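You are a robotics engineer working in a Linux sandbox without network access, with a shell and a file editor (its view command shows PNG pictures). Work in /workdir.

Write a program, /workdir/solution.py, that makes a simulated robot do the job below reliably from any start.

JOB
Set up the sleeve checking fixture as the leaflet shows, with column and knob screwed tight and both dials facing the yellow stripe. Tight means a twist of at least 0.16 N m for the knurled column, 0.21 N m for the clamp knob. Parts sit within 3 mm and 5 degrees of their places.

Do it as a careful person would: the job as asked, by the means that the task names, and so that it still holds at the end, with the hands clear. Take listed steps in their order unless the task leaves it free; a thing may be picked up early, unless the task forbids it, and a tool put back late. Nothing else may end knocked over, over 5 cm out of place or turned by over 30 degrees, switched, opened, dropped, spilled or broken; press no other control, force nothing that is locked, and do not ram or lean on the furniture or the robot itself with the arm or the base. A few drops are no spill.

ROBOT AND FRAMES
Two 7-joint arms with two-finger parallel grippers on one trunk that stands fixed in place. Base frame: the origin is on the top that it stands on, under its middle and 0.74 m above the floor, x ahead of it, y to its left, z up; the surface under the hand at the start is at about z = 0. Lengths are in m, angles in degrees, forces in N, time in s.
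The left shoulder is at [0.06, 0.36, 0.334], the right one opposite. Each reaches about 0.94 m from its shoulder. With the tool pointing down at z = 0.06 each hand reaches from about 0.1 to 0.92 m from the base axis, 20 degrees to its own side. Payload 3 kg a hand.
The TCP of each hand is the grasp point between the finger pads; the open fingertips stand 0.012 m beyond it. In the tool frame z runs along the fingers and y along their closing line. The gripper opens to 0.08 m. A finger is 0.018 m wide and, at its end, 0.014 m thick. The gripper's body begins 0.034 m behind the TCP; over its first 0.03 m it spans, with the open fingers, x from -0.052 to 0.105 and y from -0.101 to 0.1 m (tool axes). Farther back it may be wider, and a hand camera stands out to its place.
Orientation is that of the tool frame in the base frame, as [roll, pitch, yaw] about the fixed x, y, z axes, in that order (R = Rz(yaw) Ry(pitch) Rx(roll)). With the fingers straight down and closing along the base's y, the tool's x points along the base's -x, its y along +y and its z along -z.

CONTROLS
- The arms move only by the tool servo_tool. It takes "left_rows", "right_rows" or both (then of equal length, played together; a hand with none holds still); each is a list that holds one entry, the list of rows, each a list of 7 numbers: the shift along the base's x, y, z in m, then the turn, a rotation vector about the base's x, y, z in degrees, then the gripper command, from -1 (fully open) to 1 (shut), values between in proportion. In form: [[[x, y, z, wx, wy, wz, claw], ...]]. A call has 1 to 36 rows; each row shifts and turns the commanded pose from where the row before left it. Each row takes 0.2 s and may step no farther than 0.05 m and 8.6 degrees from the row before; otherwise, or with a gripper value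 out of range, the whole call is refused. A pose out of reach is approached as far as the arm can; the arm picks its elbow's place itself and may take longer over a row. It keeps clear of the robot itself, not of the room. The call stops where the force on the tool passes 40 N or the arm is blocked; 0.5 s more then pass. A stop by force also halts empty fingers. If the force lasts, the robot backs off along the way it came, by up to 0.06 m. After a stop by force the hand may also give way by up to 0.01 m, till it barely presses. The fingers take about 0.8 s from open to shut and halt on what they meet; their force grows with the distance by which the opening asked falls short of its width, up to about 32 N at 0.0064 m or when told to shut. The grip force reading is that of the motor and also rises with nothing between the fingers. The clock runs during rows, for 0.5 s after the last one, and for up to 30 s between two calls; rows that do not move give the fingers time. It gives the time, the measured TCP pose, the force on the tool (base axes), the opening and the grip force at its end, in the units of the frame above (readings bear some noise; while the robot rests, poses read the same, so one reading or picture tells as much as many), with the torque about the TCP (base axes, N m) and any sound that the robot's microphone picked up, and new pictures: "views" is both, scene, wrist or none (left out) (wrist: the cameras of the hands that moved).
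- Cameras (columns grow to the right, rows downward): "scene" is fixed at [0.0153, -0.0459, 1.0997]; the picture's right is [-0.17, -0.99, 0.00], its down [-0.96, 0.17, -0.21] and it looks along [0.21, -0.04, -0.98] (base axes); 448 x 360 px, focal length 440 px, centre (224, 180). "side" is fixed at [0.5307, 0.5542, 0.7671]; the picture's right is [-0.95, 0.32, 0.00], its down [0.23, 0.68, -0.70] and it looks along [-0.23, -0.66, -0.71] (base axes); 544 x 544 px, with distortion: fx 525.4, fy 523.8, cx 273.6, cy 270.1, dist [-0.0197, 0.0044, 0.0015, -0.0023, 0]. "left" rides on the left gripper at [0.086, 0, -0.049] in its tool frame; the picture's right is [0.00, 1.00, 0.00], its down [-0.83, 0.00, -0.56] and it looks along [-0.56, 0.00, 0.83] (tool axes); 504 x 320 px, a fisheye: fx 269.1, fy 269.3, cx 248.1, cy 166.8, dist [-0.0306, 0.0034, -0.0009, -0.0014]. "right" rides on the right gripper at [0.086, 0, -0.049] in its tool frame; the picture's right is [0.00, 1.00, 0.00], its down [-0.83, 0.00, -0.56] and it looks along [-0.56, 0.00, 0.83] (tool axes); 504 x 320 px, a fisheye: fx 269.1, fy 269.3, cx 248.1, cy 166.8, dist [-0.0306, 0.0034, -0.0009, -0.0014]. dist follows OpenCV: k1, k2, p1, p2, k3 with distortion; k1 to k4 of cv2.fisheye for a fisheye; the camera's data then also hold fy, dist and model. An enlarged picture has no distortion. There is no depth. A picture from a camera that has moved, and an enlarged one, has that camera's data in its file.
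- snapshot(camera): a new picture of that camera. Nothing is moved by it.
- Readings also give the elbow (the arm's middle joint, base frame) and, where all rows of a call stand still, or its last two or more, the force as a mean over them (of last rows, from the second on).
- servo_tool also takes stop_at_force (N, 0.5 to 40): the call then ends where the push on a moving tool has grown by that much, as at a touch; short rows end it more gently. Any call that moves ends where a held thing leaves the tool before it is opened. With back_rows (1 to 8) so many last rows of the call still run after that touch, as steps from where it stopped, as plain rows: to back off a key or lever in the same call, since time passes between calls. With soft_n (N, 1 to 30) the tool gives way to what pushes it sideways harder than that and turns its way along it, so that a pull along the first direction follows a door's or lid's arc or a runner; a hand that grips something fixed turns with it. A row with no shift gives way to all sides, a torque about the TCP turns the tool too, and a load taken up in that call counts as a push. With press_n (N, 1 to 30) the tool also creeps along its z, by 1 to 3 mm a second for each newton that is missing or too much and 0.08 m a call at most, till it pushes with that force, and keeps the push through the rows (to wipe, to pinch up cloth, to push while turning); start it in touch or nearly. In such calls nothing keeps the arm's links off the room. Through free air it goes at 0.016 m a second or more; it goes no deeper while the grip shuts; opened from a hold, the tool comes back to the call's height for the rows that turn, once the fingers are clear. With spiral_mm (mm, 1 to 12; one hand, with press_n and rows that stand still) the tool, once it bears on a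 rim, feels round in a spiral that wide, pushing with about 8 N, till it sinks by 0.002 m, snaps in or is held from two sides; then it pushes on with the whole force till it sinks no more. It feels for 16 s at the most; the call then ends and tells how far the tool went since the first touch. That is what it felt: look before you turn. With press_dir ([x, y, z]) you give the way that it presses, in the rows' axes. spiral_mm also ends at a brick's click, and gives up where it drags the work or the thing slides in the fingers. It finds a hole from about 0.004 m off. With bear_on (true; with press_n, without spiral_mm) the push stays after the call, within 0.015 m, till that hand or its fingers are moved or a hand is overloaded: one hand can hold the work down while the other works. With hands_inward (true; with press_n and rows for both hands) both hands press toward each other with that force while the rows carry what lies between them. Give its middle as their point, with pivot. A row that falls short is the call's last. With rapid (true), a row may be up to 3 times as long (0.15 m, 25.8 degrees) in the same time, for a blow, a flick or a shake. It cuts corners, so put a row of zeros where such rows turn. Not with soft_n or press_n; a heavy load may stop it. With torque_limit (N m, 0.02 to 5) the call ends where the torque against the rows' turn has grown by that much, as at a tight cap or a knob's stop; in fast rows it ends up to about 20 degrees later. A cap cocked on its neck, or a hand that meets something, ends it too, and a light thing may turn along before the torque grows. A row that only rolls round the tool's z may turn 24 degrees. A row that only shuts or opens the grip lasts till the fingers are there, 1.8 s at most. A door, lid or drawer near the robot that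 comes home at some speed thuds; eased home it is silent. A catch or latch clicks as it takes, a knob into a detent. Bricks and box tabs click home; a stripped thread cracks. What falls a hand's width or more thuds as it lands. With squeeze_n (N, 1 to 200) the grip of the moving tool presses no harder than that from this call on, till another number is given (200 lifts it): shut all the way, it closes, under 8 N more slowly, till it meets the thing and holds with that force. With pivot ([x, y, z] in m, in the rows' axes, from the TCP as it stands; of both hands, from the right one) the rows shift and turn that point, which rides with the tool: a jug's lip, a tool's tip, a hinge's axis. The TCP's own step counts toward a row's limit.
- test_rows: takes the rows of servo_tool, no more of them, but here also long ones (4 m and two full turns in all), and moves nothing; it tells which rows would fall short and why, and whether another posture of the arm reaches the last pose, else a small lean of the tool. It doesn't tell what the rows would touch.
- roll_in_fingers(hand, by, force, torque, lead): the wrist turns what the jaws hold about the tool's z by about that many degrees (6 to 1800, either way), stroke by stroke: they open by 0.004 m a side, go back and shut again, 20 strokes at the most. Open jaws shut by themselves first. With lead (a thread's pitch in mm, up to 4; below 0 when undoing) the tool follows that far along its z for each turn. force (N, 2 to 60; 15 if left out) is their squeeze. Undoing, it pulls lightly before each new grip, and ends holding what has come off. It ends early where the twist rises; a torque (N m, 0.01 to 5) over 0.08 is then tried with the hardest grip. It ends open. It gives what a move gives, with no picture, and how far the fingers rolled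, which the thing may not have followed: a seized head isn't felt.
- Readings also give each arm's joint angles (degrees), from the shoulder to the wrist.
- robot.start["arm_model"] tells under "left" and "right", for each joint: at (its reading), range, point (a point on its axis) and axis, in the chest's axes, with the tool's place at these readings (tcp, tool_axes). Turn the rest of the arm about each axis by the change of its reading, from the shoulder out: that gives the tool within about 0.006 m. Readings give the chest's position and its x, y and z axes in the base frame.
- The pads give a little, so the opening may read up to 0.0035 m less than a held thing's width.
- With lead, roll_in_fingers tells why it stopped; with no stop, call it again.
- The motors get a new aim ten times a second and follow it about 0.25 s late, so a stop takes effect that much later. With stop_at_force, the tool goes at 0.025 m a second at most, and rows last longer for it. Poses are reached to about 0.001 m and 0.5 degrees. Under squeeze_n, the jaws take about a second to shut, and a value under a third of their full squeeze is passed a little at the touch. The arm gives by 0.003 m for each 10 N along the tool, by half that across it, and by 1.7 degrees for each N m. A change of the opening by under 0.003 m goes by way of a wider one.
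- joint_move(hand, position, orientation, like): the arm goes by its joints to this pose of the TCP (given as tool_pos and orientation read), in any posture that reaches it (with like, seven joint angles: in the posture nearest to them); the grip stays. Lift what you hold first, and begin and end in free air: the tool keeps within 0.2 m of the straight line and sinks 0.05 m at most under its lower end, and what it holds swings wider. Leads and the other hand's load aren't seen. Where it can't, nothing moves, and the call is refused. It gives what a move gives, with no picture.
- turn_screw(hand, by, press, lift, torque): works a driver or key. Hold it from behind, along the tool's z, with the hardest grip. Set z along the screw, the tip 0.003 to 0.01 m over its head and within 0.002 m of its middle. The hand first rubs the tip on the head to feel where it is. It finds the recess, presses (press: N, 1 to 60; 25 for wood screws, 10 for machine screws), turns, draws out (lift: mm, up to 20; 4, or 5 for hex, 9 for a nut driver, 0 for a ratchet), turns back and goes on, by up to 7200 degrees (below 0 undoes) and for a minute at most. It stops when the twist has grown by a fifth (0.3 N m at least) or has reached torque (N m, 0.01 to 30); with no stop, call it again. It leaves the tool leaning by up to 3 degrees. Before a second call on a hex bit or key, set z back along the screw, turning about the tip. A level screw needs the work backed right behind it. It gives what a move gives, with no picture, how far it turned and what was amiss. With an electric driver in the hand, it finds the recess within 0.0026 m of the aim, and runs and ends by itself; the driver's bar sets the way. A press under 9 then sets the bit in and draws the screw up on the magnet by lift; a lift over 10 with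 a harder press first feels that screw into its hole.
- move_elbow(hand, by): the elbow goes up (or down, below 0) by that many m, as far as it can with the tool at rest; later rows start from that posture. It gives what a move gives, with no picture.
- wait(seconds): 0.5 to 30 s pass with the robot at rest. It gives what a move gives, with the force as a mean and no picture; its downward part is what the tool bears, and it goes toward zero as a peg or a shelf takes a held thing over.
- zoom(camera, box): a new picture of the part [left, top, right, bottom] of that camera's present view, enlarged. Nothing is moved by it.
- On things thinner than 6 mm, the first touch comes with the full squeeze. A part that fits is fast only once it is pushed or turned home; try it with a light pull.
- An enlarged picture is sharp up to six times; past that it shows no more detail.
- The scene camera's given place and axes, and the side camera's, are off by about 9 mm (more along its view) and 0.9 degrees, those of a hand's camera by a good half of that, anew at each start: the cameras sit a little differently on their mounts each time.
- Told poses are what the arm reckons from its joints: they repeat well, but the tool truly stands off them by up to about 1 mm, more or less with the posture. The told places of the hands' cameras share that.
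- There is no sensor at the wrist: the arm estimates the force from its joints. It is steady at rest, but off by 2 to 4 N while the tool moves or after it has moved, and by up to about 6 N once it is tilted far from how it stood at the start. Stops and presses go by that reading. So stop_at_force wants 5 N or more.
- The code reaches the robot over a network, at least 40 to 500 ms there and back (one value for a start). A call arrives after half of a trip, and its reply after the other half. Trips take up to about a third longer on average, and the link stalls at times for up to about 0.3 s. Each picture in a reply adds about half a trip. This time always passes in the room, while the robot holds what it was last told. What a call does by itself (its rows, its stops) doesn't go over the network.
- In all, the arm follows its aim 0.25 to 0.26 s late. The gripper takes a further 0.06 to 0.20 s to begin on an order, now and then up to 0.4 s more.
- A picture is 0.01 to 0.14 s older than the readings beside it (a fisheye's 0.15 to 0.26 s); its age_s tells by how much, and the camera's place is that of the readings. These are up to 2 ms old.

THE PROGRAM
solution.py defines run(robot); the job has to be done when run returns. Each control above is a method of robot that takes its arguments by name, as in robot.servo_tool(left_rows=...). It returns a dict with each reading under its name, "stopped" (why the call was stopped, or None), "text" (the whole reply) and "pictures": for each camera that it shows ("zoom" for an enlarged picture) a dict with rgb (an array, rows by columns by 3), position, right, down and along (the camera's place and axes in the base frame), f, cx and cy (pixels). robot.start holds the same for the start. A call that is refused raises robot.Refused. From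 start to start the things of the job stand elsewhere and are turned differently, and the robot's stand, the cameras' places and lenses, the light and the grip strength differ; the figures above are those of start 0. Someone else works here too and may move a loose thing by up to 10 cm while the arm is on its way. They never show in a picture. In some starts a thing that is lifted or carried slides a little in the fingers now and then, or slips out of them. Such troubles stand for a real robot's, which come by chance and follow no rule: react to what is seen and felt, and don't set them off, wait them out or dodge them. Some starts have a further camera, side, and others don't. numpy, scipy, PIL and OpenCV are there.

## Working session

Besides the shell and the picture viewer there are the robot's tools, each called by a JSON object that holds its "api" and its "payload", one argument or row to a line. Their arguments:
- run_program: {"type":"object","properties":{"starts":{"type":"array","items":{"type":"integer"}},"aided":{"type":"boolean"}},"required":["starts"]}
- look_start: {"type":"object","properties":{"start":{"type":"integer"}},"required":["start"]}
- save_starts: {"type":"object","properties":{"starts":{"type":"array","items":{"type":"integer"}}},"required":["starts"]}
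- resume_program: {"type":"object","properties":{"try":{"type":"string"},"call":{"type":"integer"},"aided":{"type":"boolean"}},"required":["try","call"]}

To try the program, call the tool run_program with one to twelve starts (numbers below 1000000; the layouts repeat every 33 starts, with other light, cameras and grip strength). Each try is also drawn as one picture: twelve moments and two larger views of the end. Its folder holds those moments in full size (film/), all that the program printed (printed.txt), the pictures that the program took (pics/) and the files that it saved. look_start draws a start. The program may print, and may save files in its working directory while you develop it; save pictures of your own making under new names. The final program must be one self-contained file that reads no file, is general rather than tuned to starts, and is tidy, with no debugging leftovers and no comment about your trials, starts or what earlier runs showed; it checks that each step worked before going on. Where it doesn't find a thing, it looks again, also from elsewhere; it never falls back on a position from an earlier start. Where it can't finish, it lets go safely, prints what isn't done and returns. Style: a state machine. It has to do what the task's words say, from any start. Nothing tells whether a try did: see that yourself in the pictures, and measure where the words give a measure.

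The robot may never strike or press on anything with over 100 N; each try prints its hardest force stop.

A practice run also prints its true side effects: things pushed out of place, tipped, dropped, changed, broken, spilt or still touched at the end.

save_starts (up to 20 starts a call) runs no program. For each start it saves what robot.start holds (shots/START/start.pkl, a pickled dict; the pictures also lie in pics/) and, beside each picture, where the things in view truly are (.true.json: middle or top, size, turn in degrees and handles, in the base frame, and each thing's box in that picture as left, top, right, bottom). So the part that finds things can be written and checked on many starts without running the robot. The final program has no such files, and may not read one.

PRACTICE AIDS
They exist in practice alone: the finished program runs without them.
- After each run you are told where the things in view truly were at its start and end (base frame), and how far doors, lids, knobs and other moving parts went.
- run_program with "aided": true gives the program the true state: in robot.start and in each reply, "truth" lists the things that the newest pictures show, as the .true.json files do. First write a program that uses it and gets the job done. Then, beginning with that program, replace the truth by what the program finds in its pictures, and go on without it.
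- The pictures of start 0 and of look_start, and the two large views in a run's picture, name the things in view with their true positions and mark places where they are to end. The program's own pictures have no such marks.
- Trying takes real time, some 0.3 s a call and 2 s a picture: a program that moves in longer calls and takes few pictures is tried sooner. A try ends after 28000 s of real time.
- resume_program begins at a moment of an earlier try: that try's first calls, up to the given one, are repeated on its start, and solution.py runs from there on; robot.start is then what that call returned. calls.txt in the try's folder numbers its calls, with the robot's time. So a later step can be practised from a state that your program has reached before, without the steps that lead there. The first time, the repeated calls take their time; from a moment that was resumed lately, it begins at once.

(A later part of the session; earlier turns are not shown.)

```bash
cd /workdir && cat src/j_plan.py
```

```text
# ---------------------------------------------------------------- planning a move of a part

HOVER_HEIGHT = 0.128
STAND_OFF = 45 * MM
TILTS = (0, 10, 20, 30, 36, 42, 48, 54, 60, 66, 72, 80, 90, 105, 120, 128, 135, 143, 152, 160, 180)

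# Where a part may be gripped: width in mm, turns of the closing line about the part's z, the greatest tilt about
# that line, heights or points between the pads in mm, and an extra cost
GRIP_SPOTS = {
    "button": [(14, (0,), 180, (18.5, 21.5), 0)],
    "spigot": [(37.2, (0,), 180, (23.5, 29), 0)],
    "column": [(26, (0,), 135, (52, 40, 25), 0)],
    "pillar": [(20, (0,), 135, (62, 48, 35), 0)],
    "sleeve": [(56, (0,), 180, (15, 22), 0)],
    "washer": [(26, (0,), 90, (4.5, 6.8), 0)],
    "knob": [(33, (0,), 180, (9.5, 13.5), 0)],
    "bush": [(20, (0,), 180, (15.5, 18), 0)],
    "bridge": [(28, (90,), 48, [(0, y, 6), (0, y, 9.5)], abs(y) / 9) for y in (0, 14, -14, 36, -36, 56, -56)],
    "dial": [(44, (0, 180), 135, (DIAL_CENTRE,), 0), (18, (90, 270), 60, (DIAL_CENTRE + 8,), 0)],
}

# The points of the pads that may meet the part, as x and z of the tool in mm
PAD_POINTS = [(x, z) for x in (0, -4, 4) for z in (3, 6.5, 9)]
PAD_POINTS_STRAIGHT, PAD_POINTS_TILTED = [(0, 5), (0, 8), (0, 9.6)], [(-6.5, 9.8), (6.5, 9.8)]

# The tilts at which a part may be let go on the table so that it comes to stand or to lie
RESTING_TILTS = {"button": (0, 90, 105, 120), "spigot": (0, 90, 102, 112), "column": (0, 90), "pillar": (0, 90),
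                 "sleeve": (0, 15, 30, 90, 100, 108), "washer": (0, 20, 40), "knob": (0, 15, 30, 90, 102, 112),
                 "bush": (0, 12, 90, 105, 115), "bridge": (0,), "dial": (90, 75)}


@dataclass(eq=False)
class Grip:
    """A way to hold a part: the tool's pose in the part's frame, and its tilt from the part's axis."""
    tool: np.ndarray
    width: float
    tilt: float
    cost: float


def grip_families(kind):
    """The grips of a part in families of one direction each, the best families first."""
    families = []
    for width, spins, most, spots, extra in GRIP_SPOTS[kind]:
        tilts = {sign * tilt for tilt in TILTS if tilt <= most for sign in (-1, 1)}
        points = [MM * (spot * Z if np.isscalar(spot) else np.array(spot)) for spot in spots]
        for spin, tilt in itertools.product(spins, tilts):
            direction = turn(Z, spin) @ turn(Y, tilt) @ TOOL_DOWN
            on_pad = PAD_POINTS + (PAD_POINTS_TILTED if tilt else PAD_POINTS_STRAIGHT)
            cost = extra + (5 + abs(tilt) / 15 if tilt else 0)
            family = [Grip(pose(point, direction) @ pose(-MM * np.array([x, 0, z])), width * MM, tilt,
                           cost + 1.2 * rank + abs(x) * (0.15 if tilt else 0.6) + 0.035 * (z - 3) ** 2)
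                      for rank, point in enumerate(points) for x, z in on_pad]
            families.append(sorted(family, key=lambda grip: grip.cost))
    return sorted(families, key=lambda family: family[0].cost)


GRIPS = {kind: grip_families(kind) for kind in GRIP_SPOTS}


def equivalents(kind, T):
    """The poses in which the part fills the same room in the same way."""
    if kind == "dial":
        return T[None]
    if kind == "bridge":
        return np.concatenate([T @ SPINS[::12], T @ flipped(kind) @ SPINS[::12]])
    T = pose(T[:3, 3], axes(T[:3, 2], Z + 0.01 * X))
    return np.concatenate([T @ SPINS, T @ flipped(kind) @ SPINS]) if kind == "washer" else T @ SPINS


@cache
def hand_skin(opening):
    """Points on the hand, corners and edges mostly first, and the distance that each is to keep."""
    parts = [(solid, 5 * MM, 1.5 * MM) for solid in fingers(opening)] + [(solid, 9 * MM, 3.5 * MM) for solid in PALM]
    rows = []
    for solid, spacing, margin in parts:
        points = solid.skin(spacing)
        faces = (np.abs(solid.local(points).T) > solid.half - 1e-9).sum(axis=1)
        rows.append(np.column_stack([points, np.full(len(points), margin), 0.15 ** faces * (faces < 3)]))
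    skin = np.vstack(rows)
    skin = skin[clearance(PALM, skin[:, None, :3]) > -1 * MM]
    skin = skin[np.argsort(skin[:, 4] * np.random.default_rng(0).random(len(skin)))]
    return skin[:, :3], skin[:, 3]


def raised(poses, height):
    poses = np.array(poses)
    poses[..., 2, 3] += height
    return poses


def backed_off(tools, by=STAND_OFF):
    return tools @ pose(-by * Z)


def hovering(tools, balls=HAND_BALLS, least=0.03):
    """The poses above these in which the hand clears all that stands about on the table."""
    lowest = (tools[..., 2, :3] @ balls[:, :3].T - balls[:, 3]).min(axis=-1) + tools[..., 2, 3]
    return raised(tools, np.maximum(HOVER_HEIGHT - lowest, least))


def gaps_of_hand(solids, tools, opening):
    """How much room the hand has to spare at each tool pose, up to 6 mm."""
    points, margins = hand_skin(round(opening, 4))
    gaps = clearance(solids, apply_all(tools, points[:150]), margins[:150], 6 * MM)
    if (gaps > 0).any():
        gaps[gaps > 0] = clearance(solids, apply_all(tools[gaps > 0], points), margins, 6 * MM)
    return gaps


def tightness(solids, tools, opening, way_out):
    """A cost for how near the hand comes to the solids at these tool poses and leaving them; infinite if too near."""
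    costs = np.where(gaps_of_hand(solids, tools, opening) > 0, 0.0, np.inf)
    for by in (6 * MM, 20 * MM):
        free = np.isfinite(costs)
        if free.any():
            gaps = gaps_of_hand(solids, way_out(tools[free], by), opening)
            costs[free] += np.where(gaps > 0, (1 - gaps / (6 * MM)) ** 2, np.inf)
    return costs


def stances(hand, paths, obstacles):
    """For paths of tool poses that end in free air: the best posture at that end, and its cost."""
    q, costs = hand.arm.postures(paths[0])
    count, ways = costs.shape
    q, costs = q.reshape(-1, 7), (costs + hand.reluctance(paths[0])[:, None]).ravel()
    for stage, tools in enumerate(paths):
        live = np.flatnonzero(np.isfinite(costs))
        if len(live) and stage:
            moved, reached = hand.arm.solve(tools[live // ways], q[live], 14, 0.05)
            costs[live] += np.where(reached & (np.abs(moved - q[live]).max(axis=1) < 0.9), hand.arm.strain(moved),
                                    np.inf) / len(paths)
            q[live] = moved
        if len(live):
            room = clearance(obstacles, *hand.arm.balls(q[live], HAND_BALLS[:None if tools is paths[-1] else 0]))
            costs[live] += np.where(room > 8 * MM, 40 * np.maximum(0, 0.03 - room), np.inf)
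    best = costs.reshape(count, ways).argmin(axis=1) + ways * np.arange(count)
    return q[best], costs[best]


@dataclass
class Site:
    """Where a part is taken or left: its possible poses there, and what else is about."""
    shape: Shape
    poses: np.ndarray
    solids: list
    taking: bool = False
    depth: float = 0.0
    drop: float = 0.0
    costs: np.ndarray | float = 0.0
    known: dict = field(default_factory=dict)

    def path(self, tools, grip):
        """From these poses of the tool out to free air."""
        if self.taking:
            return [tools, backed_off(tools), hovering(backed_off(tools))]
        return [tools, hovering(tools, loaded_hand(self.shape, inverse(grip.tool)), self.depth + 0.03)]

    def has_room(self, family):
        """For each pose, whether some grip of the family may have room here."""
        if family[0] not in self.known:
            tools = raised(self.poses @ np.array([grip.tool for grip in family])[:, None], self.drop)
            points, margins = hand_skin(round(family[0].width + 5 * MM, 4))
            room = tools[..., 2, 2] < (-0.3 if self.taking else 0.1)
            room &= (tools[..., 2, :3] @ points.T - margins).min(axis=-1) + tools[..., 2, 3] > 0
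            if room.any():
                room[room] = clearance(self.solids, apply_all(tools[room], points[:150]), margins[:150], MM) > 0
            self.known[family[0]] = room.any(axis=0)
        return self.known[family[0]]

    def reach(self, hand, family, obstacles):
        """For each pose, the cost of the arm's reaching it with a grip of this family."""
        if (hand, family[0]) not in self.known:
            costs, live = np.full(len(self.poses), np.inf), self.has_room(family)
            if live.any():
                costs[live] = stances(hand, self.path(self.poses[live] @ family[0].tool, family[0]), obstacles)[1]
            self.known[hand, family[0]] = costs + self.costs
        return self.known[hand, family[0]]

    def best_way(self, grip, costs):
        """The cost, the tool's pose and the opening of the best way to work here with this grip."""
        best = (np.inf, None, None)
        ways = ([(0.0, slack, cost) for slack, cost in ((8 * MM, 0), (4.5 * MM, 1), (2.5 * MM, 2.5))] if self.taking
                else [(drop, 3 * MM, 600 * drop) for drop in np.arange(0, self.drop + 0.1 * MM, 1.5 * MM)])
        for drop, slack, cost in ways:
            live = np.flatnonzero(costs + cost < best[0])
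            if len(live):
                tools = raised(self.poses[live] @ grip.tool, drop)
                totals = costs[live] + cost + tightness(self.solids, tools, grip.width + 2 * slack,
                                                        backed_off if self.taking else raised)
                if totals.min() < best[0]:
                    best = totals.min(), tools[totals.argmin()], grip.width + 2 * slack
        return best


@dataclass
class Move:
    """A planned move: the tool's poses at the taking and the leaving, and the opening on the way in."""
    hand: Hand
    grip: Grip
    taking: np.ndarray
    opening: float
    target: Site
    leaving: np.ndarray
    cost: float


def in_contact(thing, T, others, heights, slack):
    """The other parts that this one, at pose T, would run into on its way straight up."""
    points = apply(T, thing.shape.skin) + np.array(heights)[:, None, None] * Z
    return [other for other in others if other is not thing and clearance(other.solids(), points).min() < slack]


def taking_site(cell, thing, ignoring=()):
    return Site(thing.shape, equivalents(thing.kind, thing.pose), cell.solids(but=ignoring) + cell.bounds(), True)


def plan_move(cell, thing, source, target, families=None, ignoring=()):
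    """The best way to take the thing from the source to the target with one grip, or None."""
    obstacles = {hand: cell.obstacles(hand, but=[thing, *ignoring]) for hand in cell.hands}
    best, least = None, np.inf
    for family, hand in itertools.product(families or GRIPS[thing.kind], cell.hands):
        if least < 1.2 * family[0].cost + 2:
            break
        if not (source.has_room(family).any() and target.has_room(family).any()):
            continue
        from_costs = source.reach(hand, family, obstacles[hand]) + 0.7 * cell.is_parked(hand)
        if not np.isfinite(from_costs).any():
            continue
        to_costs = target.reach(hand, family, obstacles[hand])
        for grip in family:
            if grip.cost + from_costs.min() + to_costs.min() < least:
                from_cost, taking, opening = source.best_way(grip, from_costs)
                cost, leaving, _ = target.best_way(grip, to_costs + from_cost + grip.cost)
                if cost < least:
                    best, least = Move(hand, grip, taking, opening, target, leaving, cost), cost
    return best


def free_spots(cell, thing):
    """Bare places on the table with room round them, the handiest first."""
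    spots = np.array([(x, y, 0.004) for x in np.arange(0.16, 0.56, 0.02) for y in np.arange(-0.6, 0.61, 0.02)])
    spots = spots[[cell.on_table(spot, thing.shape.radius + 0.05) for spot in spots]]
    solids = [solid for solid in cell.solids(but=[thing]) if solid is not TABLE]
    room = clearance(solids, spots[:, None], thing.shape.radius, 0.06)
    from_feet = np.min([np.linalg.norm(spots - hand.arm.points[0] * [1, 1, 0], axis=1) for hand in cell.hands], axis=0)
    costs = np.linalg.norm(spots - thing.middle, axis=1) - 8 * room + 4 * np.maximum(0, 0.36 - from_feet)
    chosen = []
    for k in np.argsort(costs):
        if room[k] > 0.012 and len(chosen) < 3 and all(distance(spots[k], other) > 0.1 for other in chosen):
            chosen.append(spots[k] * [1, 1, 0])
    return chosen


def resting_sites(cell, thing, as_held=None):
    """Sites at which the part may be left on the table: standing before lying, flat before leaning, last as held.

    A lying part is best left with its top toward the robot, from where it is easily gripped.
    """
    shape, lean = thing.shape, angle(thing.pose[:3, 2], Z)
    spots, solids = free_spots(cell, thing), cell.solids(but=[thing]) + cell.bounds()
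    choices = [[turn(Y, tilt), turn(Y, -tilt)] if tilt else [np.eye(3)]
               for tilt in RESTING_TILTS[thing.kind] if tilt <= 90 or lean > 135]
    for rotations, spot in itertools.product(choices + ([] if as_held is None else [[as_held[:3, :3]]]), spots):
        rise = -min(((shape.skin - shape.middle) @ rotation[2]).min() for rotation in rotations)
        poses = np.concatenate([pose(spot + rise * Z) @ SPINS @ pose(-R @ shape.middle, R) for R in rotations])
        stands = rotations[0][2, 2] > 0.99 and np.ptp(shape.skin[:, 2]) > 0.02
        yield Site(shape, poses, solids, drop=(1.5 if stands else 6) * MM, costs=2 * (1 + poses[:, 0, 2]))


def plan_setting_down(cell, thing):
    source = taking_site(cell, thing)
    moves = (plan_move(cell, thing, source, target) for target in resting_sites(cell, thing))
    return next(filter(None, moves), None) or plan_makeshift(cell, thing)


def pinch_lines(shape):
    """The ways to pinch a solid of a part: the closing line's turn, the width, and the limits of the point pinched."""
    for solid in shape.solids:
        (x, y, z), widths = solid.half - 1.5 * MM, 2 * solid.half
        yield solid, turn(Z, 90), widths[0], (0, -y * (not solid.round), -z), (0, y * (not solid.round), z)
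        yield solid, turn(X, 90), widths[2], *(((0.75 * x, 0, 0), (x, 0, 0)) if solid.round else ((-x, -y, 0), (x, y, 0)))


def makeshift_grips(cell, thing, solid, line, width, low, high):
    """Finds by trial pinches of this kind for which the hand has room; each with its tool pose and opening.

    A trial holds the point pinched, the spin about the solid's axis, the tilt about the closing line, two small
    turns off that line which the part gives way to, the point of the pad, and the play beside each finger.
    """
    least = np.r_[low, -np.pi * solid.round, -np.pi, -0.26, -0.26, -7.5 * MM, 0, 2.5 * MM]
    most = np.r_[high, np.pi * solid.round, np.pi, 0.26, 0.26, 7.5 * MM, 10.5 * MM, 9 * MM]
    points, margins = hand_skin(round(width, 4))
    outward = np.outer(np.sign(points[:, 1]) * (margins == margins.min()), Y)
    solids, random = cell.solids() + cell.bounds(), cell.hands[0].random

    def tools(trials, skewed=True):
        spin, tilt, skew = (Rotation.from_rotvec(trials[:, columns] @ np.array(about)).as_matrix()
                            for columns, about in (([3], [Z]), ([4], [Y]), ([5, 6], [skewed * X, skewed * Z])))
        T = np.tile(np.eye(4), (len(trials), 1, 1))
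        T[:, :3, :3] = spin @ line @ tilt @ skew
        T[:, :3, 3] = (spin @ trials[:, :3, None] - T[:, :3, :3:2] @ trials[:, 7:9, None])[..., 0]
        return solid.pose @ T

    def rate(trials, count):
        """The room to spare, and a cost for an unsure hold."""
        T = thing.pose @ tools(trials)
        skin = apply_all(T, points[:count] + trials[:, 9, None, None] * outward[:count])
        leeway = np.max([np.minimum(0.2 * hand.arm.roughly_in_reach(T), hand.room_by_stands(skin[:, :200]) - 0.2 * MM)
                         for hand in cell.hands], axis=0)
        gaps = np.min([clearance(solids, skin, margins[:count], 2.5 * MM), -0.05 * (T[:, 2, 2] + 0.3), leeway], axis=0)
        off_middle = np.linalg.norm(apply(solid.pose, trials[:, :3]) - thing.shape.middle, axis=1)
        return gaps, (100 * np.abs(trials[:, 7]) + 200 * np.maximum(trials[:, 8] - 6 * MM, 0) + 25 * off_middle
                      + 3 * np.hypot(trials[:, 5], trials[:, 6]) - 800 * gaps - 2000 * np.minimum(gaps, 0))

    trials = random.uniform(least, most, (3000, len(least)))
    trials = trials[np.argsort(rate(trials, 150)[1])[:60]]
    gaps, costs = rate(trials, 500)
    for stride in np.geomspace(0.25, 0.02, 70):
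        steps = stride * random.normal(size=trials.shape) * (random.random(trials.shape) < 0.4)
        tried = np.clip(trials + steps * np.minimum(most - least, 1.0), least, most)
        new_gaps, new_costs = rate(tried, 500)
        better = new_costs < costs
        trials[better], gaps[better], costs[better] = tried[better], new_gaps[better], new_costs[better]
        worst, good = costs.argmax(), random.choice(np.argsort(costs)[:12])
        if gaps[worst] < 0:
            trials[worst], gaps[worst], costs[worst] = trials[good], gaps[good], costs[good]
    return [(Grip(tool, width, 0.0, cost), thing.pose @ taking, width + 2 * trial[9]) for trial, tool, taking, gap, cost
            in zip(trials, tools(trials, False), tools(trials), *rate(trials, None)) if gap > 0]


def plan_makeshift(cell, thing):
    """A move that gets a part out of a tight place by whatever can be pinched of it, or None."""
    source, options = taking_site(cell, thing), []
    obstacles = {hand: cell.obstacles(hand, but=[thing]) for hand in cell.hands}
    found = [option for pinch in pinch_lines(thing.shape) if 7.5 * MM < pinch[2] < 60 * MM
             for option in makeshift_grips(cell, thing, *pinch)]
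    for hand in cell.hands if found else ():
        reach = stances(hand, source.path(np.array([option[1] for option in found]), None), obstacles[hand])[1]
        options += [(cost + grip.cost, hand, grip, taking, opening) for cost, (grip, taking, opening)
                    in zip(reach, found) if np.isfinite(cost)]
    for cost, hand, grip, taking, opening in sorted(options, key=lambda option: option[0])[:12]:
        if gaps_of_hand(source.solids, np.array([backed_off(taking, by) for by in (6 * MM, 20 * MM)]), opening).min() > -MM:
            for target in resting_sites(cell, thing, taking @ inverse(grip.tool)):
                leaving = target.best_way(grip, target.reach(hand, [grip], obstacles[hand]))[1]
                if leaving is not None:
                    return Move(hand, grip, taking, opening, target, leaving, cost)
    return None


def plan_leaving(cell, hand, site):
    """The tool's pose for leaving the held part at this site, held as it now is, or None."""
    grip = Grip(inverse(hand.hold), hand.held_width, 0.0, 0.0)
    turns = np.linalg.norm(rotation_vector((site.poses @ grip.tool)[:, :3, :3] @ hand.tool[:3, :3].T), axis=1)
    return site.best_way(grip, site.reach(hand, [grip], cell.obstacles(hand)) + 3 * turns)[1]


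def plan_turning(cell, dial, facing):
    """The best way to grip a standing dial by its faces and turn it on the spot to this rotation, or None."""
    source = taking_site(cell, dial)
    others = cell.solids(but=[dial])
    short_way = np.degrees(rotation_vector(facing @ dial.pose[:3, :3].T)[2])
    families = [family for family in GRIPS["dial"] if family[0].width < 0.03 and family[0].tilt == 0]
    moves = []
    for hand, family, degrees in itertools.product(cell.hands, families, (short_way, short_way - 360 * np.sign(short_way))):
        for grip in family[:6]:
            tools = np.array([dial.pose @ pose(rotation=turn(Z, part * degrees)) @ grip.tool
                              for part in np.linspace(1, 0, 9)])
            path = [*tools[:-1, None], *source.path(tools[-1:], grip)]
            cost = stances(hand, path, cell.obstacles(hand))[1]
            cost += tightness(others, tools, grip.width + 6 * MM, raised).max()
            cost, taking, opening = source.best_way(grip, cost + grip.cost + abs(degrees) / 90 + cell.is_parked(hand))
            if taking is not None:
                moves.append((Move(hand, grip, taking, opening, source, tools[0], cost), path, degrees))
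                break
    return min(moves, key=lambda option: option[0].cost, default=None)
```

```bash
cd /workdir && cat src/k_job.py; cat devhooks.py
```

```text
# ---------------------------------------------------------------- close checks

def seen_shift(picture, thing, blockers):
    """How far off its believed place one picture shows a thing, or None if it isn't there."""
    offsets = [np.zeros(3), *(1.5 * MM * heading(degrees) for degrees in range(0, 360, 60))]
    fit = Fit(thing.shape, [shifted(thing.pose, offset) for offset in offsets], [picture], blockers,
              (0.5, 0.5, 0.02, 1, 1, 1.5) if thing.shape.loose else FIXED, samples=400)
    fit.guesses[:] = thing.pose
    fit.refine(2.5, 1.2, 0.5).keep(1, 3.5 * MM)
    shift = fit.middles(fit.as_seen(0))[0] - thing.middle
    log('    shift', thing.kind, (shift * 1e3).round(1), round(fit.score[0], 2), picture.n)  #dev
    return shift if fit.score[0] > FAINT_FIT else None


def seen_hold(hand, picture, blockers):
    """The held part's pose in the tool's frame as the picture shows it, or None."""
    expected = hand.tool @ hand.hold
    guesses = [hand.tool @ pose((x * MM, 0, z * MM), turn(Y, degrees)) @ hand.hold
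               for x, z, degrees in itertools.product((-4, 0, 4), (-3, 0, 3, 7), (-24, -12, -5, 0, 5, 12, 24))]
    fit = Fit(hand.held.shape, guesses, [picture], blockers, (3, 0.3, 3, 1, 15, 1.5), hand.tool[:3, :3], 80)
    fit.refine(2.5, 1.2).keep(8)
    fit.guesses[:], fit.samples = expected, 400
    fit.refine(0.8, 0.4).keep(1)
    hold = inverse(hand.tool) @ fit.as_seen(0)[0]
    log('    hold', hand.held.kind, ((apply(hold, hand.held.shape.middle) - apply(hand.hold, hand.held.shape.middle)) * 1e3).round(1), np.degrees(rotation_vector(hold[:3, :3] @ hand.hold[:3, :3].T)).round(1), round(fit.score[0], 2), picture.n, round(hand.opening * 1e3, 1))  #dev
    return hold if fit.score[0] > FAINT_FIT else None


def seen_in_seat(seat, thing, pictures, blockers):
    """The part's pose as the pictures show it in or over its seat, or None."""
    home = pose(seat.pose[:3, 3], upright(thing.pose)[:3, :3]) if seat.kind == "dial" else seat.pose
    fit = Fit(thing.shape, [raised(home, height * MM) for height in (0, 2, 4, 6, 8, 11)], pictures, blockers,
              (0.7, 0.7, 6, 2, 2, 15 if seat.kind == "dial" else 1), samples=300)
    fit.refine(2, 1, 0.5).keep(1)
    log('    seated', seat.kind, ((fit.middles(fit.poses)[0] - apply(home, thing.shape.middle)) * 1e3).round(1), round(angle(fit.poses[0][:3, 2], Z), 1), round(fit.score[0], 2), fit.edge_scores()[1].round(2), [p.n for p in pictures], TRUTH(thing))  #dev
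    return fit.poses[0] if fit.score[0] > FAINT_FIT else None


def is_home(seat, T):
    middle, lean = SHAPES[seat.kind].middle, angle(T[:3, 2], Z)
    return distance(apply(T, middle), apply(seat.pose, middle)) < 2.2 * MM and min(lean, 180 - lean) < 4


def steady(picture, cell, base):
    """Corrects a picture's place so that it shows the base just where it stands."""
    shift = seen_shift(picture, base, cell.solids(but=[base]))
    if shift is not None:
        picture.correction, picture.doubt = picture.correction - shift, 0.3 * MM


# ---------------------------------------------------------------- the job

THREAD_PITCH = 1.5
TRIES_PER_SEAT = 14
MOST_SETBACKS = 40


class State(Enum):
    SURVEY = auto()
    CHOOSE = auto()
    SEARCH = auto()
    EXAMINE = auto()
    PLAN = auto()
    TAKE = auto()
    CARRY = auto()
    SET_DOWN = auto()
    INSERT = auto()
    SCREW = auto()
    CHECK = auto()
    FACE_DIALS = auto()
    REVIEW = auto()
    RECOVER = auto()
    GIVE_UP = auto()
    DONE = auto()


class Job:
    """The state machine. Each state is a method that returns the next state."""

    def __init__(self, robot):
        self.robot, self.cell = robot, Cell(robot)
        self.base = self.seat = self.thing = self.move = None
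        self.to_seat = False
        self.last_seen = {}
        self.setbacks = 0
        self.trouble = "too many tries failed"

    def run(self):
        state = State.SURVEY
        while state is not State.DONE:
            log(state.name, self.thing and self.thing.kind, CLOCK(self))  #dev
            try:
                state = getattr(self, state.name.lower())()
            except (Setback, self.robot.Refused) as setback:
                self.trouble, self.setbacks = str(setback), self.setbacks + 1
                log('   !!', state.name, str(setback)[:150])  #dev
                if isinstance(setback, Slip):
                    self.cell.forget(setback.thing)
                    self.last_seen[setback.thing.kind] = setback.place
                state = State.DONE if state is State.GIVE_UP else State.RECOVER

    # ---- helpers

    def plan_seating(self, *ignoring):
        """A move of the part straight to its seat, as if these other parts were out of the way; or None."""
        cell, thing, seat = self.cell, self.thing, self.seat
        target = Site(thing.shape, seat.pose @ SPINS[::12 if seat.kind == "bridge" else 1],
                      cell.solids(but=[thing, *ignoring]) + cell.bounds(), depth=seat.depth * MM, drop=seat.drop * MM)
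        families = GRIPS[thing.kind]
        if seat.twist:
            families = [[grip for grip in families[0] if abs(grip.tool[0, 3]) < 0.1 * MM]]
        return plan_move(cell, thing, taking_site(cell, thing, ignoring), target, families, ignoring)

    def neighbours(self, *places):
        """The other loose parts near these places, the nearest first."""
        gaps = {other: min(distance(other.middle, place) for place in places) - other.shape.radius
                for other in self.cell.loose_parts() if other is not self.thing}
        return sorted((other for other in gaps if gaps[other] < 0.14), key=gaps.get)

    def turn_to(self, in_the_way):
        """Goes on with one of these parts instead, unless all have been turned to too often."""
        other = min(in_the_way, key=lambda each: each.shifts, default=None)
        if other is None or other.shifts > 2:
            return False
        other.shifts += 1
        self.thing = other
        return True

    def go_above(self, hand, path):
        """Travels to the free end of a path of tool poses, in a posture from which the arm can follow it."""
        q, cost = stances(hand, [tool.reshape(1, 4, 4) for tool in path], self.cell.obstacles(hand, but=[self.thing]))
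        if not np.isfinite(cost[0]):
            raise Setback(f"the {hand.name} arm does not reach there")
        self.cell.travel(hand, q[0])

    def withdraw(self, hand):
        hand.slide(hovering(hand.tool, hand.carried_balls(), 0.045), stride=0.02)

    def let_go(self, hand):
        thing, hand.held = hand.held, None
        thing.pose = hand.tool @ hand.hold
        hand.set_opening(hand.held_width + 6 * MM)
        self.withdraw(hand)

    def close_on(self, thing, move, path, squeeze=200):
        """Goes down the path and shuts the fingers on the part; False if that fails."""
        hand = move.hand
        hand.shunned.append(move.taking)
        self.go_above(hand, path)
        hand.set_opening(move.opening)
        hand.creep(backed_off(move.taking))
        picture = self.cell.picture(hand, thing.middle, thing.shape.radius + 0.015)
        shift = seen_shift(picture, thing, self.cell.solids(but=[thing]))
        if shift is not None:
            taking = shifted(move.taking, shift * [1, 1, 0])
            hand.slide(backed_off(taking, 0.8 * STAND_OFF))
            hand.slide(taking, stop_at_force=10)
            if hand.at(taking):
                hand.set_opening(0.0, squeeze_n=squeeze)
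                log('    closed', round(hand.opening * 1e3, 1), np.round(hand.reading('wrist_force'), 1))  #dev
                if -4 * MM < hand.opening - move.grip.width < (2 if self.to_seat else 6) * MM:
                    hand.shunned.pop()
                    return True
                hand.set_opening(move.opening)
            log('    missed', ((inverse(taking) @ hand.tool)[:3, 3] * 1e3).round(1))  #dev
            hand.slide(backed_off(taking), stride=0.015)
        self.withdraw(hand)
        return False

    def look_at_hold(self, hand):
        """Takes a picture of the held part and what is under it, and notes how it sits in the fingers."""
        shape = hand.held.shape
        picture = self.cell.picture(hand, apply(hand.tool @ hand.hold, shape.middle) - 0.012 * Z, shape.radius + 0.03)
        hold = seen_hold(hand, picture, self.cell.solids())
        if hold is not None:
            hand.hold = hold
        return picture

    def confirm(self, seat, thing, least_views=1):
        """Looks at a seat from up to three sides, and notes whether the part is home in it."""
        middle, pictures = apply(seat.pose, thing.shape.middle), []
        for view in range(1, 4):
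            picture = self.cell.look(middle, max(0.07, thing.shape.radius + 0.02), 0.27, (42, 54, 66), pictures, thing)
            if picture:
                steady(picture, self.cell, self.base)
                pictures.append(picture)
            if pictures and view >= least_views:
                seen = seen_in_seat(seat, thing, pictures, self.cell.solids(but=[thing]))
                if seen is not None and is_home(seat, seen):
                    return self.fill(seat, thing, seen)
        seat.filled_by, thing.fitted = None, False
        return False

    @staticmethod
    def fill(seat, thing, seen):
        thing.pose = pose(seat.pose[:3, 3], upright(seen)[:3, :3]) if seat.kind == "dial" else seat.pose
        seat.filled_by, thing.fitted = thing, True
        return True

    def on_thread(self):
        return bool(self.seat.twist and np.isfinite(self.seat.height_of(self.thing)))

    # ---- states

    def survey(self):
        self.cell.rise()
        self.base = survey(self.cell)
        return State.CHOOSE

    def choose(self):
        """Takes up the first seat that is still empty, and a part for it."""
        self.seat = next((seat for seat in self.cell.seats if seat.filled_by is None), None)
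        if self.seat is None:
            return State.FACE_DIALS
        self.seat.tries += 1
        if self.seat.tries > TRIES_PER_SEAT:
            self.trouble = f"the {self.seat.kind} could not be put in its place"
            return State.GIVE_UP
        parts = [thing for thing in self.cell.loose_parts() if thing.kind == self.seat.kind]
        if all(thing.doubtful for thing in parts) and (not parts or self.seat.tries % 5 == 1):
            return State.SEARCH
        self.thing = min(parts, key=lambda thing: (thing.doubtful, distance(thing.middle, self.seat.pose[:3, 3])
                                                   + 0.3 * thing.mishaps))
        return State.EXAMINE

    def search(self):
        search(self.cell, self.seat.kind, self.last_seen.get(self.seat.kind))
        if any(thing.kind == self.seat.kind for thing in self.cell.loose_parts()):
            return State.CHOOSE
        self.trouble = f"no {self.seat.kind} was found"
        return State.GIVE_UP

    def examine(self):
        thing, seat, place = self.thing, self.seat, self.thing.middle
        if not examine(self.cell, thing):
            self.last_seen[thing.kind] = place
            find_parts(self.cell, list(filter(None, [overview(self.cell, place * [1, 1, 0])])), [thing.kind])
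            return State.CHOOSE
        if not seat.twist and np.isfinite(seat.height_of(thing)) and is_home(seat, thing.pose):
            self.fill(seat, thing, thing.pose)
            return State.CHOOSE
        return State.PLAN

    def plan(self):
        """Plans a move to the seat; failing that, one that clears the way or gives a better grip."""
        cell, thing, seat = self.cell, self.thing, self.seat
        loose = cell.loose_parts()
        in_the_way = in_contact(thing, thing.pose, loose, (0.008, 0.02, 0.04), -2.5 * MM)
        if not in_the_way and thing.kind == seat.kind:
            in_the_way = in_contact(thing, seat.pose, loose, (0.0, 0.02, 0.04), 1 * MM)
            self.move, self.to_seat = None if in_the_way else self.plan_seating(), True
            if self.move:
                return State.TAKE
            near = self.neighbours(thing.middle, seat.pose[:3, 3])
            if not in_the_way and near and self.plan_seating(*near):
                in_the_way = [other for other in near if self.plan_seating(other)] or near
        if self.turn_to(in_the_way):
            return State.EXAMINE
        self.move, self.to_seat = None if self.on_thread() else plan_setting_down(cell, thing), False
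        if self.move:
            return State.TAKE
        thing.mishaps += 1
        if self.turn_to(self.neighbours(thing.middle)):
            return State.EXAMINE
        raise Setback(f"there is no way to grip the {thing.kind}")

    def take(self):
        move, thing, hand = self.move, self.thing, self.move.hand
        log('    plan', hand.name, 'tilt', move.grip.tilt, 'cost', round(move.cost, 1), 'open', round((move.opening - move.grip.width) * 500, 1), 'to_seat', self.to_seat, 'pad', (inverse(move.grip.tool)[:3, 3] * 1e3).round(1), 'leave', move.leaving[:3, 3].round(4))  #dev
        if not self.close_on(thing, move, taking_site(self.cell, thing).path(move.taking, move.grip)):
            thing.mishaps += 1
            return State.CHOOSE
        hand.hold, hand.held_width = inverse(move.grip.tool), max(move.grip.width, hand.opening)
        if self.on_thread():
            return State.SCREW
        hand.held = thing
        hand.slide(raised(hand.tool, 0.02), stride=0.005)
        self.withdraw(hand)
        return State.CARRY

    def carry(self):
        """Brings the part over its target, and makes sure that it can be left there as it now sits."""
        move, hand = self.move, self.move.hand
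        for _ in range(2):
            grip = Grip(inverse(hand.hold), hand.held_width, 0.0, 0.0)
            hand.shunned.append(move.leaving)
            self.go_above(hand, move.target.path(move.leaving, grip))
            hand.shunned.pop()
            self.look_at_hold(hand)
            move.leaving = plan_leaving(self.cell, hand, move.target)
            if move.leaving is None:
                raise Setback(f"the {self.thing.kind} has shifted too far in the fingers")
            if np.linalg.norm(rotation_vector(move.leaving[:3, :3] @ hand.tool[:3, :3].T)) < 0.2:
                break
        return State.INSERT if self.to_seat else State.SET_DOWN

    def set_down(self):
        hand, leaving = self.move.hand, self.move.leaving
        hand.slide(pose(np.r_[leaving[:2, 3], hand.tool[2, 3]], leaving[:3, :3]))
        hand.creep(raised(leaving, 0.015))
        hand.slide(raised(leaving, -2.5 * MM), stride=0.002, stop_at_force=6)
        self.let_go(hand)
        return State.CHOOSE

    def insert(self):
        """Lines the part up by sight and lowers it; where it stands on a rim, it feels for the way in."""
        seat, hand = self.seat, self.move.hand
        home, leaving = seat.pose[:3, 3], self.move.leaving
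        part = leaving @ hand.hold
        drop, above = part[2, 3] - home[2], (seat.depth + 6) * MM
        receiver = min(self.cell.of_kind(seat.receiver), key=lambda thing: distance(thing.middle, home))
        seated = pose(home, part[:3, :3])

        def height():
            return (hand.tool @ hand.hold)[2, 3] - home[2]

        def engaged():
            return height() < (seat.depth * MM - 1.5 * MM if seat.twist else max(drop + 2.5 * MM, seat.depth * MM / 2))

        hand.shunned.append(leaving)
        hand.slide(pose(np.r_[leaving[:2, 3], hand.tool[2, 3]], leaving[:3, :3]))
        for _ in range(3):
            hand.creep(raised(seated @ inverse(hand.hold), above))
            shift = seen_shift(self.look_at_hold(hand), receiver,
                               self.cell.solids(but=[receiver]) + hand.held.shape.placed(hand.tool @ hand.hold))
            aim = shifted(seated, 0 * Z if shift is None else shift * [1, 1, 0]) @ inverse(hand.hold)
            hand.slide(raised(aim, above - 2 * MM), stride=0.003, twist=2)
            stopped = hand.slide(raised(aim, drop - (0 if drop > MM else 1.5 * MM)), stride=0.003, stop_at_force=9)
            log('    down', round(height() * 1e3, 1), 'drop', round(drop * 1e3, 1), bool(stopped), ((hand.tool - aim)[:2, 3] * 1e3).round(1), np.round(hand.reading('wrist_force'), 1))  #dev
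            if not engaged():
                reply = hand.play([np.zeros(6)], press_n=10, spiral_mm=4, press_dir=[0, 0, -1])
                log('    spiral', round(height() * 1e3, 1), ((hand.tool - aim)[:2, 3] * 1e3).round(1), (reply['stopped'] or '')[30:110])  #dev
            if engaged():
                hand.shunned.pop()
                if seat.twist:
                    return State.SCREW
                self.let_go(hand)
                return State.CHECK
            hand.slide(raised(hand.tool, above - height()), stride=0.005)
        raise Setback(f"the {seat.kind} does not go in")

    def screw(self):
        """Turns the part down in stages, following it by sight, until it is home and has twice borne the twist."""
        hand, seat, thing = self.move.hand, self.seat, self.thing
        thing.pose, hand.held = hand.tool @ hand.hold, None
        tight, degrees = 0, 720
        for _ in range(12):
            reply = hand.call("roll_in_fingers", hand=hand.name, by=degrees, force=15, torque=seat.twist,
                              lead=THREAD_PITCH)
            log('    roll', round(((hand.tool @ hand.hold)[2, 3] - seat.pose[2, 3]) * 1e3, 1), round(angle(hand.tool[:3, 2], -Z), 1), hand.reading('wrist_torque'), reply['stopped'], EXTRA(reply))  #dev
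            picture = self.cell.picture(hand, thing.middle, thing.shape.radius + 0.03)
            seen = seen_in_seat(seat, thing, [picture], self.cell.solids(but=[thing]))
            if seen is None:
                break
            thing.pose = raised(seat.pose, max(0.0, seen[2, 3] - seat.pose[2, 3]))
            tight = tight + 1 if "torque asked" in (reply["stopped"] or "") else 0
            if tight == 2:
                break
            turned_along = pose(thing.pose[:3, 3], upright(hand.tool @ inverse(self.move.grip.tool))[:3, :3])
            hand.slide(turned_along @ self.move.grip.tool, stride=0.003, twist=2)
        hand.set_opening(hand.held_width + 10 * MM)
        self.withdraw(hand)
        if tight < 2:
            raise Setback(f"the {seat.kind} did not tighten")
        return State.CHECK

    def check(self):
        self.confirm(self.seat, self.thing)
        return State.CHOOSE

    def face_dials(self):
        """Turns each dial in its bush until it is seen to face the stripe."""
        for seat in (seat for seat in self.cell.seats if seat.kind == "dial"):
            self.thing = dial = seat.filled_by
            if not self.confirm(seat, dial, 2):
                return State.CHOOSE
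            log('    facing', round(angle(dial.pose[:3, 0], seat.pose[:3, 0]), 1))  #dev
            if angle(dial.pose[:3, 0], seat.pose[:3, 0]) > 2.5:
                seat.tries += 1
                if seat.tries > TRIES_PER_SEAT:
                    return State.GIVE_UP
                self.turn_dial(dial)
                return State.FACE_DIALS
        return State.REVIEW

    def turn_dial(self, dial):
        option = plan_turning(self.cell, dial, self.base.pose[:3, :3])
        if option is None:
            raise Setback("there is no way to turn the dial")
        move, path, degrees = option
        hand = move.hand
        log('    turn', hand.name, round(degrees), round(move.cost, 1))  #dev
        if self.close_on(dial, move, path, squeeze=12):
            count = int(abs(degrees) / 6) + 1
            for done in range(0, count, 36):
                hand.play([np.r_[0, 0, 0, 0, 0, degrees / count]] * min(36, count - done))
            dial.pose = pose(dial.pose[:3, 3], upright(hand.tool @ inverse(move.grip.tool))[:3, :3])
            hand.set_opening(move.grip.width + 6 * MM)
            self.withdraw(hand)

    def review(self):
        """Makes sure that what the bridge doesn't lock in is still home, and takes the hands away."""
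        for seat in self.cell.seats:
            if seat.kind in ("sleeve", "bridge", "knob") and not self.confirm(seat, seat.filled_by):
                return State.CHOOSE
        self.cell.rise()
        print("The fixture is set up.")
        return State.DONE

    def recover(self):
        """Gets the hands clear, and puts down what one of them still holds."""
        if self.setbacks > MOST_SETBACKS or (self.base is None and self.setbacks > 2):
            return State.GIVE_UP
        for hand in self.cell.hands:
            if hand.held is None and hand.asked_opening < hand.opening - 3 * MM:
                hand.set_opening(hand.opening + 8 * MM)
            if not self.cell.is_parked(hand):
                self.withdraw(hand)
            if hand.held:
                self.thing, self.to_seat = hand.held, False
                self.thing.pose = hand.tool @ hand.hold
                for site in resting_sites(self.cell, self.thing, self.thing.pose):
                    self.move.target, self.move.leaving = site, plan_leaving(self.cell, hand, site)
                    if self.move.leaving is not None:
                        return State.CARRY
                return State.GIVE_UP
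        return State.CHOOSE if self.base else State.SURVEY

    def give_up(self):
        undone = [seat.kind for seat in self.cell.seats if seat.filled_by is None]
        print(f"Not done: {', '.join(undone) or ('facing the dials' if self.base else 'anything')} ({self.trouble}).")
        for hand in self.cell.hands:
            if hand.held:
                hand.slide(raised(hand.tool, -hand.tool[2, 3]), stop_at_force=8)
                self.let_go(hand)
        self.cell.rise()
        return State.DONE


def run(robot):
    Job(robot).run()
import builtins,pickle,time
_LOG=open('log.txt','w')
def log(*a): builtins.print(*a,file=_LOG,flush=True)
PICLOG=[]; _T0=time.time(); _TR={}
NAMES={'rest button':'button','centring spigot':'spigot','guide pillar':'pillar','master sleeve':'sleeve','gauge bridge':'bridge','thick washer':'washer','stem bush':'bush','dial gauge':'dial','knurled column':'column','clamp knob':'knob'}
def CLOCK(job): return f"t={job.cell.hands[0].readings.get('time_s',0):.0f} real={time.time()-_T0:.0f} cpu={time.process_time():.0f}"
def TRUTH(thing):
    m=[(distance(t['centre'],thing.middle),t) for t in _TR.get('t',[]) if NAMES.get(t['name'])==thing.kind]
    if not m: return ''
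    t=min(m,key=lambda v:v[0])[1]
    return f"| truth err {((thing.middle-t['centre'])*1e3).round(1)} tilt {t['tilt']} yaw {t['yaw']}"
_cp=Cell.picture
def _picture(s,hand,target,radius):
    p=_cp(s,hand,target,radius)
    PICLOG.append(dict(hand=hand.name,target=target,readings={k:v for k,v in hand.readings.items() if k.startswith(('left_','right_'))},fix=hand.calibration.mount_fix.copy(),offset=hand.calibration.offset.copy(),
        things=[(t.kind,t.pose.copy(),t.fitted,t is hand.held) for t in s.things],hold=hand.hold,outline=s.outline,truth=_TR.get('t')))
    p.n=len(PICLOG)-1
    pickle.dump(PICLOG,open('piclog.pkl','wb')); return p
Cell.picture=_picture
_run=run
def run(robot):
    z=robot.zoom
    class R:
        def __getattr__(s,n): return getattr(robot,n)
        def zoom(s,**k):
            r=z(**k)
            if r.get('truth'): _TR['t']=r['truth'] if isinstance(r['truth'],list) else r['truth'].get('things',[])
            return r
    try: _run(R())
    except Exception:
        import traceback; log(traceback.format_exc()); raise
    log('END',round(time.time()-_T0))
_call=Hand.call
_TRACE=open('trace.txt','w')
def _c(s,control,**a):
    rows=a.get(s.name+'_rows')
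    d={k:v for k,v in a.items() if not k.endswith('_rows') and k not in('like','hand')}
    if rows: d['sum']=(np.sum(rows[0],axis=0)[:6]*[1e3,1e3,1e3,1,1,1]).round(1).tolist(); d['n']=len(rows[0]); d['claw']=round(rows[0][-1][6],2)
    if 'position' in d: d['position']=np.round(d['position'],3).tolist(); d['orientation']=np.round(d['orientation']).tolist()
    try: r=_call(s,control,**a)
    except Exception as e:
        builtins.print(s.name,control,d,'EXC',e,file=_TRACE,flush=True); log('      exc',s.name,control,str(e)[:150]); raise
    builtins.print(r['time_s'],s.name,control,d,'->',np.round(s.reading('tool_pos'),4).tolist(),s.reading('orientation'),'F',s.reading('wrist_force'),s.reading('wrist_torque'),'gap',s.opening,'q',s.reading('joint angles'),r['stopped'] or '',file=_TRACE,flush=True)
    if r['stopped'] and a.get('stop_at_force',99)>9: log('      stop',r['time_s'],control,d,r['stopped'][:200])
    return r
Hand.call=_c
def EXTRA(r): return {k:v for k,v in r.items() if not k.startswith(('left_','right_','chest','time_s','text','stopped','pictures','truth'))}
_sv=Job.survey
def _survey(s):
    r=_sv(s); pickle.dump(([(t.kind,t.pose) for t in s.cell.things],s.cell.outline),open('things.pkl','wb')); return r
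Job.survey=_survey
```

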